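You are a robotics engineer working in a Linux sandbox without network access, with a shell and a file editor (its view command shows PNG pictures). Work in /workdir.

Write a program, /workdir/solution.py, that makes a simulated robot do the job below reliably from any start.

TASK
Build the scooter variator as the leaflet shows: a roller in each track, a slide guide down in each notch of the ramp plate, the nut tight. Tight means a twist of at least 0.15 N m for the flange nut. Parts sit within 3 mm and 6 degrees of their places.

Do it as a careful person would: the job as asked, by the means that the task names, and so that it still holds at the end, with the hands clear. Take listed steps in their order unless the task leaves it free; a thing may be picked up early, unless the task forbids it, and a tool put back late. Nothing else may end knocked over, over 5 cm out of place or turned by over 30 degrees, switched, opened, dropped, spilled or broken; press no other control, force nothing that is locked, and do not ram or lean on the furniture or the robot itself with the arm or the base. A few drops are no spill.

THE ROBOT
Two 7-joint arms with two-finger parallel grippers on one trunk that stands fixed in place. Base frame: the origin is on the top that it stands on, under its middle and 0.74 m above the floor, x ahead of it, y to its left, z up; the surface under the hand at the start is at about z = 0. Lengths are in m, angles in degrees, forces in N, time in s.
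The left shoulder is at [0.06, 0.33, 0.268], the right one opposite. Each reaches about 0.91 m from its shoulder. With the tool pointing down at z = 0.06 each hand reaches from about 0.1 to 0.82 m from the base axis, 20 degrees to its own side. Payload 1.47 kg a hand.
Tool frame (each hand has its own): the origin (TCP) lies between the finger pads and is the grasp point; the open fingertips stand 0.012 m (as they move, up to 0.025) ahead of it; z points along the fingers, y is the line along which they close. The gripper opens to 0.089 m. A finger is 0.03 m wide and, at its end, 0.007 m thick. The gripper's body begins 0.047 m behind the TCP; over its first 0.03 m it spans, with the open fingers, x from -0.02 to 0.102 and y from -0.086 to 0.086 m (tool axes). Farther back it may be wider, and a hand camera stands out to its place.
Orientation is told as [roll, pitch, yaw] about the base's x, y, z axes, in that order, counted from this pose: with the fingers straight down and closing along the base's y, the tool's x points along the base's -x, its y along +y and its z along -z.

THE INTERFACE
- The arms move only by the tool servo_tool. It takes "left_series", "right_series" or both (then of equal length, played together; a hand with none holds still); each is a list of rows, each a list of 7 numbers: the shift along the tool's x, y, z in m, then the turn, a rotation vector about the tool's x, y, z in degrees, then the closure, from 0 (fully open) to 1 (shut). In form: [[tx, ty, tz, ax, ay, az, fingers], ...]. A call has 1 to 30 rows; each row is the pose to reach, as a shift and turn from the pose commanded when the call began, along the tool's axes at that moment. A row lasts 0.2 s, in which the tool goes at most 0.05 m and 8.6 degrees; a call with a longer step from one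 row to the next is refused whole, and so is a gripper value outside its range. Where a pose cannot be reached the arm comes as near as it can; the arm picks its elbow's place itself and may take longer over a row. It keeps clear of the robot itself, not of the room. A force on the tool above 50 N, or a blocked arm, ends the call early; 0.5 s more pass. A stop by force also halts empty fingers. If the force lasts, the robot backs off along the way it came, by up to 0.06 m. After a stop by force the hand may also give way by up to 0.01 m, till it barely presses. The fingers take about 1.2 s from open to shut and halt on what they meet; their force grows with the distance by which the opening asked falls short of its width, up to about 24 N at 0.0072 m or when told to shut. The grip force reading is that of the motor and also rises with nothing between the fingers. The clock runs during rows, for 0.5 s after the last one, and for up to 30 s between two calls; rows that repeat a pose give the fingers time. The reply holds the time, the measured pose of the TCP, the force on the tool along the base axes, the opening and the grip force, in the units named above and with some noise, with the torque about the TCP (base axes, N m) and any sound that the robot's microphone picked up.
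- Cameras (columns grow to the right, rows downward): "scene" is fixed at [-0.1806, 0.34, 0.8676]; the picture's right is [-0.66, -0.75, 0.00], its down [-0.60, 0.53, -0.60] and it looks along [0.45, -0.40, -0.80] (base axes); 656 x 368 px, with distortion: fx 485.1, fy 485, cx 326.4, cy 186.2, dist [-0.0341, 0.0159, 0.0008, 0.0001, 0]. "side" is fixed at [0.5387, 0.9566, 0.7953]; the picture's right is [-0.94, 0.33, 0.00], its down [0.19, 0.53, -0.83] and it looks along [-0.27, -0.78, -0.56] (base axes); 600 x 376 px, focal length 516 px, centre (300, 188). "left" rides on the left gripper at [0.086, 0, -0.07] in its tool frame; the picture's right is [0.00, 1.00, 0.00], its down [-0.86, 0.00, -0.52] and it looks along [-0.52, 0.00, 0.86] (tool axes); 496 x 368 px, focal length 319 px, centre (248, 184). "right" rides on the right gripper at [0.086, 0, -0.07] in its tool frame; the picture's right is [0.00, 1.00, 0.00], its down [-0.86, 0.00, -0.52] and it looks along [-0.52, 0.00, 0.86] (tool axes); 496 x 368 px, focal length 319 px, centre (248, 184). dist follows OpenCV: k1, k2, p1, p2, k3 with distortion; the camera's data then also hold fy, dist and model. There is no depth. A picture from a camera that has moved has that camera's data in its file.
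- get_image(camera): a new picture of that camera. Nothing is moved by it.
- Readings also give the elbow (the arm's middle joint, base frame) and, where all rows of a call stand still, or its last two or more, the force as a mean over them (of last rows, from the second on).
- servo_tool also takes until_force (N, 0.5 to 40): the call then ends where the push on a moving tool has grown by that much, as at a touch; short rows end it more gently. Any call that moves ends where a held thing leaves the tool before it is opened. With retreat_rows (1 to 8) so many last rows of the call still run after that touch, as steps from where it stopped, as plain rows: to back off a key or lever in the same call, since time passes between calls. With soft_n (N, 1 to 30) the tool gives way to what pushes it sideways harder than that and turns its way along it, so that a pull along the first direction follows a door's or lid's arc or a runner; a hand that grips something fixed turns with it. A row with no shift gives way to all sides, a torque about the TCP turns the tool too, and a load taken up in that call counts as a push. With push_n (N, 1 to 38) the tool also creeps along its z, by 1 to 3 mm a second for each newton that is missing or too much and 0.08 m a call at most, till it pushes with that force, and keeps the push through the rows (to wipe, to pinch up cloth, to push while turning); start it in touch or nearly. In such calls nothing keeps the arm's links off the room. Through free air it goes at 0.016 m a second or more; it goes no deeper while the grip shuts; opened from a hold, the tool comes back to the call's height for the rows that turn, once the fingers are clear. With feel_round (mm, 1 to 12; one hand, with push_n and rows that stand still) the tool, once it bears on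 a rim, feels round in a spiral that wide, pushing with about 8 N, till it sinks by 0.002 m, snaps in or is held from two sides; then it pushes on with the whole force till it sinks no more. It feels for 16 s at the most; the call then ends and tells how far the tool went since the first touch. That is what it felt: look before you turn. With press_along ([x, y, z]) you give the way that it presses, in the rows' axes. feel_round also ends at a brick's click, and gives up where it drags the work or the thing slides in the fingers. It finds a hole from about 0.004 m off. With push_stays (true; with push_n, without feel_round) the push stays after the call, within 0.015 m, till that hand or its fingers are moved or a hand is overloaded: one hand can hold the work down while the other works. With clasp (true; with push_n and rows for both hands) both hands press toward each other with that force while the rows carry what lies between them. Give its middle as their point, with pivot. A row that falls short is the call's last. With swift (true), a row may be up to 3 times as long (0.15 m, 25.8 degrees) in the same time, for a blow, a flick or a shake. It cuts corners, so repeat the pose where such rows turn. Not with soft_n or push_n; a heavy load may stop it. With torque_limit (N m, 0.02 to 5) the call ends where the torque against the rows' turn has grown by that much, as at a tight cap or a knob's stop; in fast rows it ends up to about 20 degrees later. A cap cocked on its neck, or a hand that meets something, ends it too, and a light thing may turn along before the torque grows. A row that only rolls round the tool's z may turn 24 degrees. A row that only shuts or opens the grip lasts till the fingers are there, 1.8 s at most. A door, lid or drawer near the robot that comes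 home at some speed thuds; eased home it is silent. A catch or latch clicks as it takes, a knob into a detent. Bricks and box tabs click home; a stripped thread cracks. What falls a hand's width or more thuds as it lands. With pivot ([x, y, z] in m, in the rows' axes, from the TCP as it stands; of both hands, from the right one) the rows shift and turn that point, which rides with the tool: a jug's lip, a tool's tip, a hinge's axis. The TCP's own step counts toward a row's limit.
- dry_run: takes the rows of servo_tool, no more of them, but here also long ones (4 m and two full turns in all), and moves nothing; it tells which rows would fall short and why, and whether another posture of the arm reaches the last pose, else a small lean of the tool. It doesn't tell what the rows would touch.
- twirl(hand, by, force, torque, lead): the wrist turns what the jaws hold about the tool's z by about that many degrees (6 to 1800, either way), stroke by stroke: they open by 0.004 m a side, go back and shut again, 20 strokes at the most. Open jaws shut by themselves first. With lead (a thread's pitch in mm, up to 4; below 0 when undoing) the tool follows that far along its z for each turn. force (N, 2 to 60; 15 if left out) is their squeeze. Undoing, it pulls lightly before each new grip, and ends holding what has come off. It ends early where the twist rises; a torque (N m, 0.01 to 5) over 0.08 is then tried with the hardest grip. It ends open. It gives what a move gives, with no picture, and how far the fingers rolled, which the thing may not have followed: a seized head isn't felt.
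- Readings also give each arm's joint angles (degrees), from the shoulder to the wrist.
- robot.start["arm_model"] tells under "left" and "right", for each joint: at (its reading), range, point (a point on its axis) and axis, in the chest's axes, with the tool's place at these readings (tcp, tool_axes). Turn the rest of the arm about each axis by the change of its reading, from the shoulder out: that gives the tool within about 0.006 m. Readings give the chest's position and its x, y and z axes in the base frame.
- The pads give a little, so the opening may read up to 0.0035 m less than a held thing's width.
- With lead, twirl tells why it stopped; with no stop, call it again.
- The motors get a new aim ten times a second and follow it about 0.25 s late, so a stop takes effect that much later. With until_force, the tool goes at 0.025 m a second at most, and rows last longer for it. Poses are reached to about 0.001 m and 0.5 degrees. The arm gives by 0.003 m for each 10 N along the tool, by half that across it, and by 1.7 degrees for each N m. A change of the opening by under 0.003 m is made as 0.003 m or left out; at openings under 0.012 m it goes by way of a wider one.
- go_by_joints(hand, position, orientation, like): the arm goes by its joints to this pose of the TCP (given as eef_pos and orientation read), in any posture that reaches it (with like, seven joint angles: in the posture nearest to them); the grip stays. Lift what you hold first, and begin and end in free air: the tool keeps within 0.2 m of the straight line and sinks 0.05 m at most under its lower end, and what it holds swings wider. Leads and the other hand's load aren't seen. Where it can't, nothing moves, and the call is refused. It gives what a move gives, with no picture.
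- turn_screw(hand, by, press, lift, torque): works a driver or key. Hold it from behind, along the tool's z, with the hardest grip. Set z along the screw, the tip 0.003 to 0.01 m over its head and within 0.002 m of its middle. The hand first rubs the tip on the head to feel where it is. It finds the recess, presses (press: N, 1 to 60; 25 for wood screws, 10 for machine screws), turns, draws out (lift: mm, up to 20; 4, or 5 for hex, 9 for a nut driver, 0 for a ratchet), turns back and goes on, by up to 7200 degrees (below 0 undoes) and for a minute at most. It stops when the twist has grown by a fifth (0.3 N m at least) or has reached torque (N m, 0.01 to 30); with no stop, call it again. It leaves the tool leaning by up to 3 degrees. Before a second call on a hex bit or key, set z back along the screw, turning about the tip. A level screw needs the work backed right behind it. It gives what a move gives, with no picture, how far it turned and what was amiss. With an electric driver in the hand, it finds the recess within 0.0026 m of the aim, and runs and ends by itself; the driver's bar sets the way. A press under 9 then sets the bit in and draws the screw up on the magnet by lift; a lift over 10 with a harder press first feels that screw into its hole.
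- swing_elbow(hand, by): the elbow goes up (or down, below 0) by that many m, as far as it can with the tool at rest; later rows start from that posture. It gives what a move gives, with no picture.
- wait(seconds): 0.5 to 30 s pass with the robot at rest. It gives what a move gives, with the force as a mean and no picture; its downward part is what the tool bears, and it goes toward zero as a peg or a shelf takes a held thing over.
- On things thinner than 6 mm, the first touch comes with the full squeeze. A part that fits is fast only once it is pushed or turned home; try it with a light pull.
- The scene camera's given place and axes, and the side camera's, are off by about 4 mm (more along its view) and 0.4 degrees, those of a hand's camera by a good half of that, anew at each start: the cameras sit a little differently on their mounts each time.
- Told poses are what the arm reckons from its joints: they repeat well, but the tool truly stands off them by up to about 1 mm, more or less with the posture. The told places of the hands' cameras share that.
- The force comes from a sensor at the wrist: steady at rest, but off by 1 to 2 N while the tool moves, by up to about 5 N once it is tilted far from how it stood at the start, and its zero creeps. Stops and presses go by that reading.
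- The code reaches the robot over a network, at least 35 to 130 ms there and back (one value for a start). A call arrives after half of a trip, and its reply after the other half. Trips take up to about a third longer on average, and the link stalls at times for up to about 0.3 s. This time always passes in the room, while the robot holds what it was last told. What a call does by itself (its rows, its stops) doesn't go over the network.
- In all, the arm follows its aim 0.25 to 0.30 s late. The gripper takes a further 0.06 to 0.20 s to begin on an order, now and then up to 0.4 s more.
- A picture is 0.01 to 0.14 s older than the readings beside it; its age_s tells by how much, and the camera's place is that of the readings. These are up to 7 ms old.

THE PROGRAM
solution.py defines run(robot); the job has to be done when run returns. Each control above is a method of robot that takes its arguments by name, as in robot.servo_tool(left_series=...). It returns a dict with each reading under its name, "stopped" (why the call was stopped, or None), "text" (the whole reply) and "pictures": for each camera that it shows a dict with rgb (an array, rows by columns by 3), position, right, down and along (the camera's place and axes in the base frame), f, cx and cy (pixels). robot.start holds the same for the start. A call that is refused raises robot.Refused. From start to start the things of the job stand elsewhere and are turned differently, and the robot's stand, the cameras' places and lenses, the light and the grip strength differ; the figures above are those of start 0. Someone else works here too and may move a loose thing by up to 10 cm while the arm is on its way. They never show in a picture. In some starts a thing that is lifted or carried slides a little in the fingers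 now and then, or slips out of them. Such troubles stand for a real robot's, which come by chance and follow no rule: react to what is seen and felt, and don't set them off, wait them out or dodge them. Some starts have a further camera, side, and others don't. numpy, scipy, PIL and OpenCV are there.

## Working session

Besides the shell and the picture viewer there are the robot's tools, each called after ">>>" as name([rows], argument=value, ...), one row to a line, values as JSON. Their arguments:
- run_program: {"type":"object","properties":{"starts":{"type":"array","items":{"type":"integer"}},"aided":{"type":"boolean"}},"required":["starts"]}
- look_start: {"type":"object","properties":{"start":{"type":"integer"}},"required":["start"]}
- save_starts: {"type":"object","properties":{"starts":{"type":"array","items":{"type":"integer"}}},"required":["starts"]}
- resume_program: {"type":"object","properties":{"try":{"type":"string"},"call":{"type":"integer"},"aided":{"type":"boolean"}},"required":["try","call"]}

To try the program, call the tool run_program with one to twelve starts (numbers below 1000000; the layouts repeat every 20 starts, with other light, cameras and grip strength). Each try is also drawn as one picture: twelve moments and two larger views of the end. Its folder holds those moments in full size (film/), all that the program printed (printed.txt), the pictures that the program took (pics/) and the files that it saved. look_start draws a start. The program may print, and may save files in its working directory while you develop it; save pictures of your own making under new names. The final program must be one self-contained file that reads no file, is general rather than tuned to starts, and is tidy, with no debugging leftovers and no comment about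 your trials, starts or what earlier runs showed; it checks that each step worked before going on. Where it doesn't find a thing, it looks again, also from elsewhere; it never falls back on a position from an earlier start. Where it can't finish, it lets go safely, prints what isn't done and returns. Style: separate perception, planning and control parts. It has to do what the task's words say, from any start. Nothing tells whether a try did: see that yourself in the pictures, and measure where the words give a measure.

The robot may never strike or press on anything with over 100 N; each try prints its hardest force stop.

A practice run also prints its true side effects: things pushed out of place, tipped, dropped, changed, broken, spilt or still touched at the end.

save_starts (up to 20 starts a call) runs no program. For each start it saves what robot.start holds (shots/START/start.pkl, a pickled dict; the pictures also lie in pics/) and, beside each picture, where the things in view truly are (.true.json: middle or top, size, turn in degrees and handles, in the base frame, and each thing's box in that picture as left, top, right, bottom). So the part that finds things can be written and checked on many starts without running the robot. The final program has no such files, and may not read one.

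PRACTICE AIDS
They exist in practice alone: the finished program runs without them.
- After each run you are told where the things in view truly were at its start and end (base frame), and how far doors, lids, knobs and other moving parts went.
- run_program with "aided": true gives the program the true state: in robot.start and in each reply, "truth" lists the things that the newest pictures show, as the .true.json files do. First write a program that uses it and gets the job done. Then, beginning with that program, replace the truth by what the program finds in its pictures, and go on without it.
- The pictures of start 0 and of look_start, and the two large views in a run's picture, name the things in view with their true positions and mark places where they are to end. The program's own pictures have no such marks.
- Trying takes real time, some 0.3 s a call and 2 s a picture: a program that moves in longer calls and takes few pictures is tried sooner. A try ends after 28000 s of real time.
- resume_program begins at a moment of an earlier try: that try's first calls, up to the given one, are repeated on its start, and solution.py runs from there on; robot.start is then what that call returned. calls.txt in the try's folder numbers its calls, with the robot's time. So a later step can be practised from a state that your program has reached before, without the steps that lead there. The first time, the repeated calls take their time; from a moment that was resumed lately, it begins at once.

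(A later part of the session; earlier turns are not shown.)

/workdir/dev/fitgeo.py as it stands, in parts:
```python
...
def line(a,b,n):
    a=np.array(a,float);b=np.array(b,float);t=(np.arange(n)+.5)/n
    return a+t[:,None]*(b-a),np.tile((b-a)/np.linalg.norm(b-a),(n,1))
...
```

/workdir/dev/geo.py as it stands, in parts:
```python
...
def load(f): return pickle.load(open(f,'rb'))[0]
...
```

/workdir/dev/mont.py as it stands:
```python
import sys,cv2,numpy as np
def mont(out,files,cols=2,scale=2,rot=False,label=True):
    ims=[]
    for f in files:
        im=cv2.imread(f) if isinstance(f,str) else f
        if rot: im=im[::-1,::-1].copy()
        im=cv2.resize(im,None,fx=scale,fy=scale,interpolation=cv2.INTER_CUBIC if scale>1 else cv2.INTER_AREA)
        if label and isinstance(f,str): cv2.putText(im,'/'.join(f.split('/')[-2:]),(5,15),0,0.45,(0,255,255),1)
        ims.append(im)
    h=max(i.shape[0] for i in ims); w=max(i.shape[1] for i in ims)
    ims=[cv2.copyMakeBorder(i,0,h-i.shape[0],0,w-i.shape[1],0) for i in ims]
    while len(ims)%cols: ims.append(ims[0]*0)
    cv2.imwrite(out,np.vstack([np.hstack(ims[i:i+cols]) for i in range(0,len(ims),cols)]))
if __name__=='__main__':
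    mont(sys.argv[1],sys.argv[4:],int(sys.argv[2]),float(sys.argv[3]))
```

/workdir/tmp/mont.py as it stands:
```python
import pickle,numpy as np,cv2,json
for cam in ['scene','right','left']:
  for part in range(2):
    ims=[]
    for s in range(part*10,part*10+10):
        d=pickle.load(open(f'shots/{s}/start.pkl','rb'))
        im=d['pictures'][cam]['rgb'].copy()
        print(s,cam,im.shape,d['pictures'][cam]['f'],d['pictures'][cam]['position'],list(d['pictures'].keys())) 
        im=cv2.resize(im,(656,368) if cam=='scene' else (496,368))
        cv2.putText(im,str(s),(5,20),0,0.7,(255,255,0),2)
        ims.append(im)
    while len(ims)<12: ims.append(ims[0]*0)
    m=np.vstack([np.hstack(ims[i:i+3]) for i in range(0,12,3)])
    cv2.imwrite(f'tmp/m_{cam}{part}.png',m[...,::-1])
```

View /workdir/tmp/m_scene0.png

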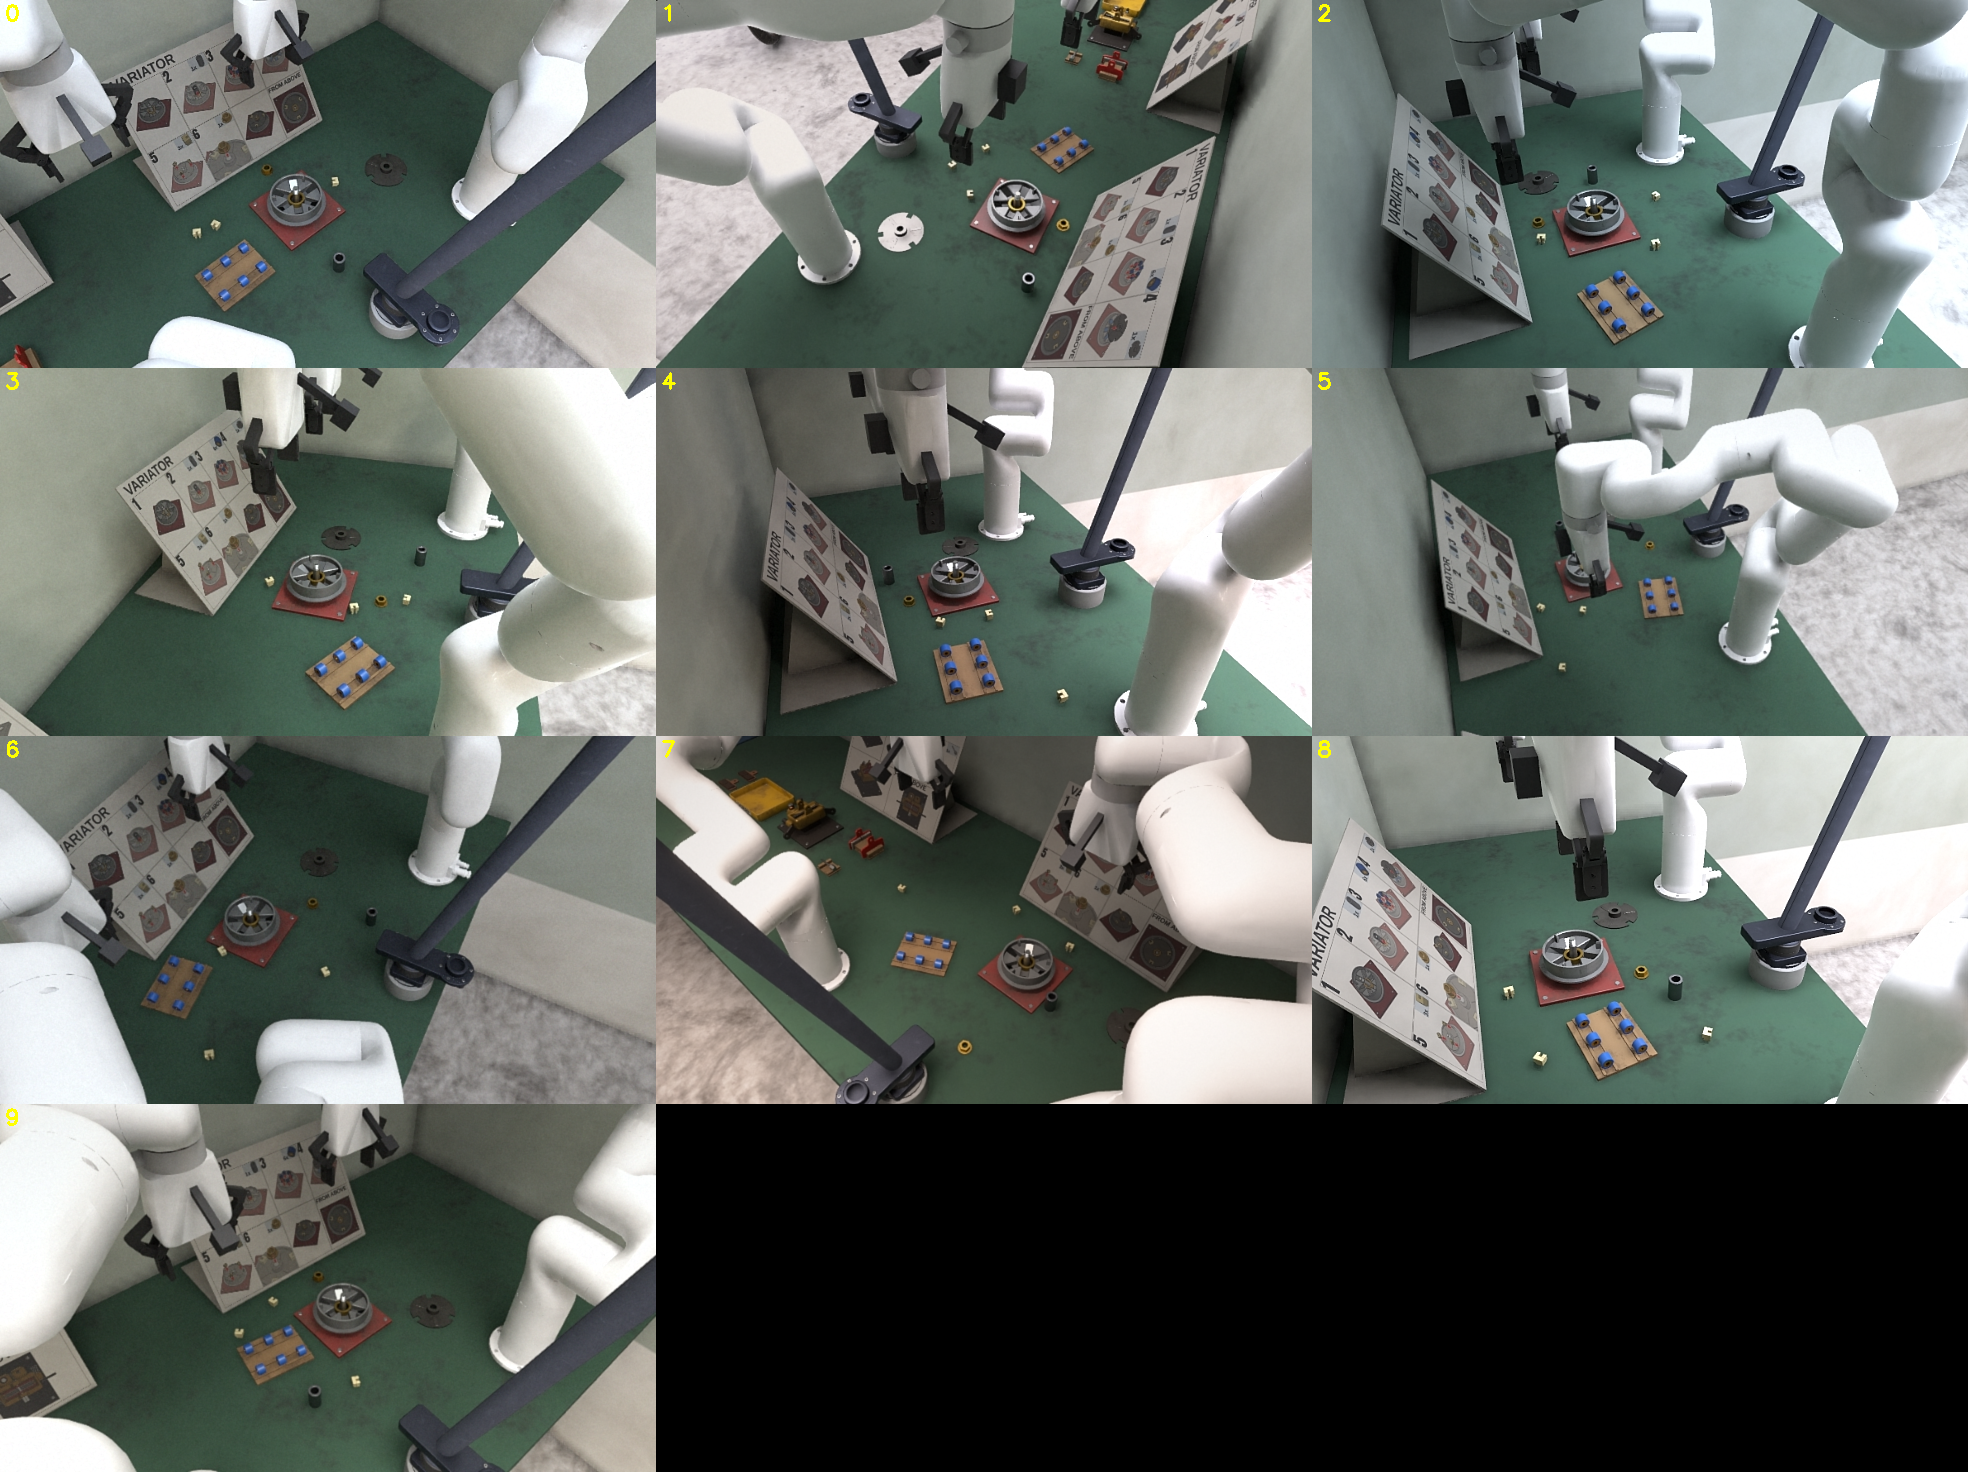

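```bash
cd /workdir; python3 -c "
import pickle,json,numpy as np
s=pickle.load(open('shots/0/start.pkl','rb'))
print(s.keys())
print(json.dumps(s['arm_model']))
print(open('shots/0/pics/000_scene.true.json').read()[:1500])
"; ls runs/006_start0 runs/006_start0/* | head -80
```

```text
dict_keys(['stopped', 'text', 't', 'left_eef_pos', 'left_orientation', 'left_wrist_force', 'left_torque', 'left_gripper_width', 'left_grip_force', 'left_joint angles', 'left_elbow', 'right_eef_pos', 'right_orientation', 'right_wrist_force', 'right_torque', 'right_gripper_width', 'right_grip_force', 'right_joint angles', 'right_elbow', 'chest position', 'chest axes', 'pictures', 'arm_model'])
{"left": {"at": [56.57, -43.11, -30.79, 123.23, -20.6, 95.16, -148.91], "range": [[-175.0, 175.0], [-116.0, 118.0], [-175.0, 175.0], [-3.0, 181.0], [-175.0, 175.0], [-95.0, 178.0], [-175.0, 175.0]], "point": [[0.06, 0.33, 0.0], [0.06, 0.33, 0.0], [-0.0503, 0.4971, 0.2139], [-0.0097, 0.4844, 0.2448], [0.2907, 0.335, 0.3482], [0.2907, 0.335, 0.3482], [0.3559, 0.2957, 0.2513]], "axis": [[0.0, 0.0, -1.0], [0.8346, 0.5509, 0.0], [0.3765, -0.5704, -0.73], [0.511, 0.7851, -0.3499], [-0.8527, 0.5145, -0.091], [0.5166, 0.8563, 0.0006], [-0.0013, 0.0001, 1.0]], "slides": [false, false, false, false, false, false, false], "tcp": [0.3561, 0.2957, 0.1015], "tool_axes": [[-1.0, 0.0003, -0.0013], [0.0003, 1.0, -0.0001], [0.0013, -0.0001, -1.0]]}, "right": {"at": [37.25, -7.02, 4.34, 109.28, 0.42, 77.74, -138.54], "range": [[-175.0, 175.0], [-116.0, 118.0], [-175.0, 175.0], [-3.0, 181.0], [-175.0, 175.0], [-95.0, 178.0], [-175.0, 175.0]], "point": [[0.06, -0.33, 0.0], [0.06, -0.33, 0.0], [0.0315, -0.3517, 0.2908], [0.0705, -0.317, 0.2972], [0.3332, -0.0841, 0.3001], [0.3332, -0.0841, 0.3001], [0.3903, -0.0339, 0.203]],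 "axis": [[0.0, 0.0, 1.0], [-0.6053, 0.796, 0.0], [-0.0972, -0.0739, 0.9925], [-0.6634, 0.7482, -0.0092], [0.7324, 0.6467, -0.2128], [-0.6622, 0.7493, -0.0021], [0.0011, -0.0019, -1.0]], "slides": [false, false, false, false, false, false, false], "tcp": [0.3904, -0.0342, 0.0532], "tool_axes": [[-1.0, -0.0002, -0.0011], [-0.0002, 1.0, -0.0019], [0.0011, -0.0019, -1.0]]}}
{"time_s": 0.0, "things": [{"name": "steel sleeve", "centre": [0.141, 0.016, 0.021], "size": [0.024, 0.024, 0.042], "yaw": -122.0, "tilt": 0, "foot_top_z": [0.0, 0.042], "box": [333, 253, 345, 273]}, {"name": "roller weight", "centre": [0.232, 0.224, 0.016], "size": [0.02, 0.02, 0.015], "yaw": 2.0, "tilt": 90, "foot_top_z": [0.005, 0.027], "box": [218, 289, 230, 302]}, {"name": "roller weight", "centre": [0.233, 0.18, 0.016], "size": [0.02, 0.02, 0.015], "yaw": 2.0, "tilt": 90, "foot_top_z": [0.005, 0.027], "box": [237, 275, 249, 287]}, {"name": "roller weight", "centre": [0.235, 0.136, 0.016], "size": [0.02, 0.02, 0.015], "yaw": 2.0, "tilt": 90, "foot_top_z": [0.005, 0.027], "box": [255, 261, 268, 273]}, {"name": "roller weight", "centre": [0.289, 0.226, 0.016], "size": [0.02, 0.02, 0.015], "yaw": -178.0, "tilt": 90, "foot_top_z": [0.005, 0.027], "box": [201, 269, 213, 281]}, {"name": "roller weight", "centre": [0.291, 0.182, 0.016], "size": [0.02, 0.02, 0.015], "yaw": -178.0, "tilt": 90, "foot_top_z": [0.005, 0.027], "box": [220, 255, 231, 267]}, {"name": "roller weight", "centre": [0.292, 0.138, 0.016], "size": [0.02, 0.02, 0.015], "yaw": -178.0, "tilt": 90, "foot_top_z": [0.005, 0.027], "box": [238, 243, 249, 254]}, {"name": "ramp plate", "centre": [0.257, -0.235, 0.007], "size": [0.097, 0.097, 0.014], "yaw": 82.0, "tilt": 0, "foot_top_z": [0.0, 0.014], "box": [365, 153, 407, 187]}, {"name": "slide guide",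 "centre": [0.302, -0.117, 0.009], "size": [0.013, 0.016, 0.017], "
runs/006_start0/calls.txt
runs/006_start0/film.png
runs/006_start0/guide0_done.pkl
runs/006_start0/guide0_done.png
runs/006_start0/guide0_grip.pkl
runs/006_start0/guide0_grip.png
runs/006_start0/guide0_in.pkl
runs/006_start0/guide0_in.png
runs/006_start0/guide0_over.pkl
runs/006_start0/guide0_over.png
runs/006_start0/guide0_pre.pkl
runs/006_start0/guide0_pre.png
runs/006_start0/guide1_done.pkl
runs/006_start0/guide1_done.png
runs/006_start0/guide1_grip.pkl
runs/006_start0/guide1_grip.png
runs/006_start0/guide1_in.pkl
runs/006_start0/guide1_in.png
runs/006_start0/guide1_over.pkl
runs/006_start0/guide1_over.png
runs/006_start0/guide1_pre.pkl
runs/006_start0/guide1_pre.png
runs/006_start0/guide2_done.pkl
runs/006_start0/guide2_done.png
runs/006_start0/guide2_grip.pkl
runs/006_start0/guide2_grip.png
runs/006_start0/guide2_in.pkl
runs/006_start0/guide2_in.png
runs/006_start0/guide2_over.pkl
runs/006_start0/guide2_over.png
runs/006_start0/guide2_pre.pkl
runs/006_start0/guide2_pre.png
runs/006_start0/nut_grip.pkl
runs/006_start0/nut_grip.png
runs/006_start0/nut_on.pkl
runs/006_start0/nut_on.png
runs/006_start0/nut_over.pkl
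runs/006_start0/nut_over.png
runs/006_start0/nut_pre.pkl
runs/006_start0/nut_pre.png
runs/006_start0/plate_done.pkl
runs/006_start0/plate_done.png
runs/006_start0/plate_grip.pkl
runs/006_start0/plate_grip.png
runs/006_start0/plate_in.pkl
runs/006_start0/plate_in.png
runs/006_start0/plate_over.pkl
runs/006_start0/plate_over.png
runs/006_start0/plate_pre.pkl
runs/006_start0/plate_pre.png
runs/006_start0/printed.txt
runs/006_start0/solution.py

runs/006_start0:
calls.txt
film
film.png
guide0_done.pkl
guide0_done.png
guide0_grip.pkl
guide0_grip.png
guide0_in.pkl
guide0_in.png
guide0_over.pkl
guide0_over.png
guide0_pre.pkl
guide0_pre.png
guide1_done.pkl
guide1_done.png
guide1_grip.pkl
guide1_grip.png
guide1_in.pkl
guide1_in.png
guide1_over.pkl
guide1_over.png
guide1_pre.pkl
guide1_pre.png
guide2_done.pkl
guide2_done.png
guide2_grip.pkl
```

```bash
cd /workdir; cat > tmp/topdown.py <<'E'
import pickle,numpy as np,cv2,sys,json
sys.path.insert(0,'dev')
from mont import mont
def proj(P,X):
    R=np.array([P['right'],P['down'],P['along']]).T
    q=(X-np.array(P['position']))@R; xy=q[...,:2]/q[...,2:]
    if 'dist' in P:
        k1,k2,p1,p2,k3=P['dist']; r2=(xy**2).sum(-1,keepdims=True)
        xy=xy*(1+k1*r2+k2*r2**2)
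    return xy*[P['f'],P.get('fy',P['f'])]+[P['cx']-.5,P['cy']-.5]
res=0.003
xs=np.arange(0.9,-0.15,-res); ys=np.arange(0.8,-0.8,-res)
G=np.stack([*np.meshgrid(xs,ys,indexing='ij'),np.zeros((len(xs),len(ys)))],-1)
for cam in ('side','scene'):
  ims=[]
  for s in range(20):
    st=pickle.load(open(f'shots/{s}/start.pkl','rb'))
    P=st['pictures'][cam]; uv=proj(P,G).astype(np.float32)
    im=cv2.remap(np.ascontiguousarray(P['rgb'][...,::-1]),uv[...,0],uv[...,1],cv2.INTER_LINEAR)
    for y in (-0.7,-0.6,-0.5,0,0.5): cv2.line(im,(int((0.8-y)/res),0),(int((0.8-y)/res),400),(0,255,255),1)
    for x in (0,0.5,0.7): cv2.line(im,(0,int((0.9-x)/res)),(600,int((0.9-x)/res)),(0,255,255),1)
    cv2.putText(im,str(s),(5,20),0,0.7,(0,0,255),2); ims.append(im)
    if cam=='side': print(s,st['left_joint angles'],st['right_joint angles'],st['left_eef_pos'],st['right_eef_pos'],st['left_orientation'],st['right_orientation'])
  mont(f'tmp/td_{cam}.png',ims,4,1)
E
python3 tmp/topdown.py
```

```text
0 [56.6, -43.1, -30.8, 123.2, -20.6, 95.2, -148.9] [37.3, -7.0, 4.3, 109.3, 0.4, 77.7, -138.5] [0.356, 0.2959, 0.3693] [0.3905, -0.0341, 0.3211] [0.0, -0.1, 0.0] [-0.1, -0.1, 0.0]
1 [39.2, -18.4, -3.9, 112.3, -1.2, 86.0, -144.4] [63.1, -37.0, -24.9, 122.9, -14.7, 91.4, -137.7] [0.3742, 0.1149, 0.3693] [0.3381, -0.1971, 0.3672] [0.0, 0.0, 0.1] [0.0, 0.0, 0.1]
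2 [23.1, 5.6, 15.0, 101.3, -1.5, 73.3, -141.4] [72.1, -46.0, -41.5, 128.9, -28.6, 89.1, -138.9] [0.4625, 0.0229, 0.2839] [0.3779, -0.2678, 0.3158] [-0.1, 0.0, 0.1] [-0.1, -0.1, 0.0]
3 [52.7, -26.1, -16.8, 116.6, -7.2, 88.4, -142.1] [61.6, -22.6, -22.7, 119.7, -8.7, 81.4, -138.3] [0.3599, 0.1563, 0.3748] [0.371, -0.124, 0.3351] [-0.1, 0.0, 0.2] [0.0, 0.0, 0.1]
4 [61.3, -25.9, -23.0, 119.6, -9.9, 84.5, -138.6] [63.5, -29.8, -25.1, 122.4, -12.3, 85.1, -137.6] [0.3648, 0.1435, 0.3491] [0.3576, -0.1597, 0.3457] [0.0, 0.0, 0.0] [0.0, -0.1, 0.0]
5 [36.6, -26.0, -17.3, 130.8, -7.8, 74.4, -157.0] [58.8, -25.7, -21.1, 119.6, -9.0, 84.7, -139.6] [0.3985, 0.2353, 0.288] [0.3642, -0.1449, 0.3509] [0.0, 0.1, 0.0] [0.0, 0.0, 0.0]
6 [64.3, -48.0, -48.3, 129.8, -33.8, 87.2, -150.7] [25.7, 4.9, 11.7, 103.0, -1.0, 72.3, -142.3] [0.3997, 0.3543, 0.2913] [0.4619, -0.0284, 0.278] [0.0, 0.0, 0.1] [0.0, 0.0, 0.0]
7 [79.0, -55.3, -42.2, 127.8, -33.9, 97.5, -133.4] [55.6, -19.3, -17.1, 115.0, -5.6, 83.6, -140.0] [0.3639, 0.2857, 0.3291] [0.3749, -0.1122, 0.3519] [0.0, 0.0, 0.0] [-0.1, 0.1, 0.1]
8 [61.0, -23.0, -22.0, 116.8, -8.5, 84.8, -138.7] [86.3, -47.2, -49.3, 118.8, -33.9, 95.3, -135.5] [0.3693, 0.1295, 0.355] [0.4108, -0.2663, 0.3411] [0.0, 0.0, 0.0] [0.0, 0.1, 0.0]
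9 [53.2, -28.8, -18.1, 124.1, -8.7, 83.6, -141.7] [83.6, -27.5, -49.7, 119.5, -21.0, 79.7, -138.7] [0.3555, 0.1643, 0.3396] [0.4271, -0.1787, 0.3071] [0.0, 0.0, 0.1] [0.0, 0.0, 0.0]
10 [60.9, -24.4, -22.1, 116.3, -9.0, 86.5, -138.9] [82.2, -30.1, -49.0, 122.0, -22.8, 79.7, -138.3] [0.3662, 0.1375, 0.364] [0.4218, -0.1911, 0.3006] [-0.1, -0.1, 0.0] [-0.1, 0.0, 0.0]
11 [74.8, -43.7, -30.6, 121.9, -20.8, 97.0, -131.0] [45.8, -16.3, -8.3, 113.5, -2.3, 82.6, -141.8] [0.329, 0.2118, 0.3786] [0.3795, -0.098, 0.3503] [0.0, -0.1, 0.0] [0.0, 0.0, 0.0]
12 [81.9, -40.8, -47.9, 125.6, -29.0, 85.1, -135.3] [47.2, -17.6, -9.9, 114.9, -3.0, 82.4, -141.9] [0.4026, 0.228, 0.3046] [0.3776, -0.1053, 0.3477] [-0.1, 0.0, 0.1] [0.0, 0.0, 0.0]
13 [-38.4, -32.6, 10.9, 123.7, 5.9, 88.4, 150.6] [44.1, 3.2, 4.0, 91.9, -0.2, 84.9, -131.8] [0.3464, 0.4502, 0.3634] [0.39, 0.0365, 0.3575] [-0.1, 0.0, 0.0] [0.0, 0.0, 0.0]
14 [70.7, -52.2, -47.5, 125.1, -35.8, 94.9, -146.6] [43.8, 4.6, 5.1, 89.1, -0.4, 86.3, -131.1] [0.3959, 0.3524, 0.3204] [0.3895, 0.0441, 0.3643] [0.0, 0.0, 0.1] [0.0, 0.0, 0.0]
15 [56.4, -43.9, -30.8, 124.0, -20.9, 95.2, -148.9] [43.9, -14.2, -5.6, 113.2, -1.3, 80.9, -141.3] [0.3535, 0.2985, 0.3669] [0.3825, -0.0827, 0.3407] [0.0, 0.0, -0.1] [0.1, 0.0, 0.0]
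16 [-88.7, -21.0, 64.7, 109.2, 19.1, 80.6, 151.2] [25.5, 5.3, 12.5, 93.7, -1.2, 81.1, -141.9] [0.491, 0.4281, 0.3191] [0.4623, -0.0241, 0.3316] [0.0, 0.0, 0.0] [0.0, 0.0, 0.0]
17 [81.6, -45.1, -46.0, 125.1, -30.8, 89.8, -134.4] [46.7, -16.3, -9.1, 109.7, -2.5, 86.4, -141.8] [0.393, 0.2446, 0.3194] [0.3783, -0.1009, 0.3727] [0.0, -0.1, 0.0] [0.0, 0.0, 0.0]
18 [-50.3, -21.1, 15.1, 116.8, 5.4, 83.6, 143.3] [43.9, 2.7, 4.3, 102.0, -0.2, 75.3, -131.9] [0.3781, 0.5247, 0.3514] [0.3897, 0.037, 0.2998] [0.0, 0.0, 0.0] [0.1, 0.0, 0.1]
19 [61.0, -35.5, -23.8, 123.6, -13.6, 89.5, -138.6] [83.3, -19.0, -50.3, 117.8, -15.1, 75.2, -141.4] [0.3417, 0.1915, 0.36] [0.4383, -0.148, 0.2933] [0.0, 0.0, 0.1] [0.0, 0.0, 0.0]
```

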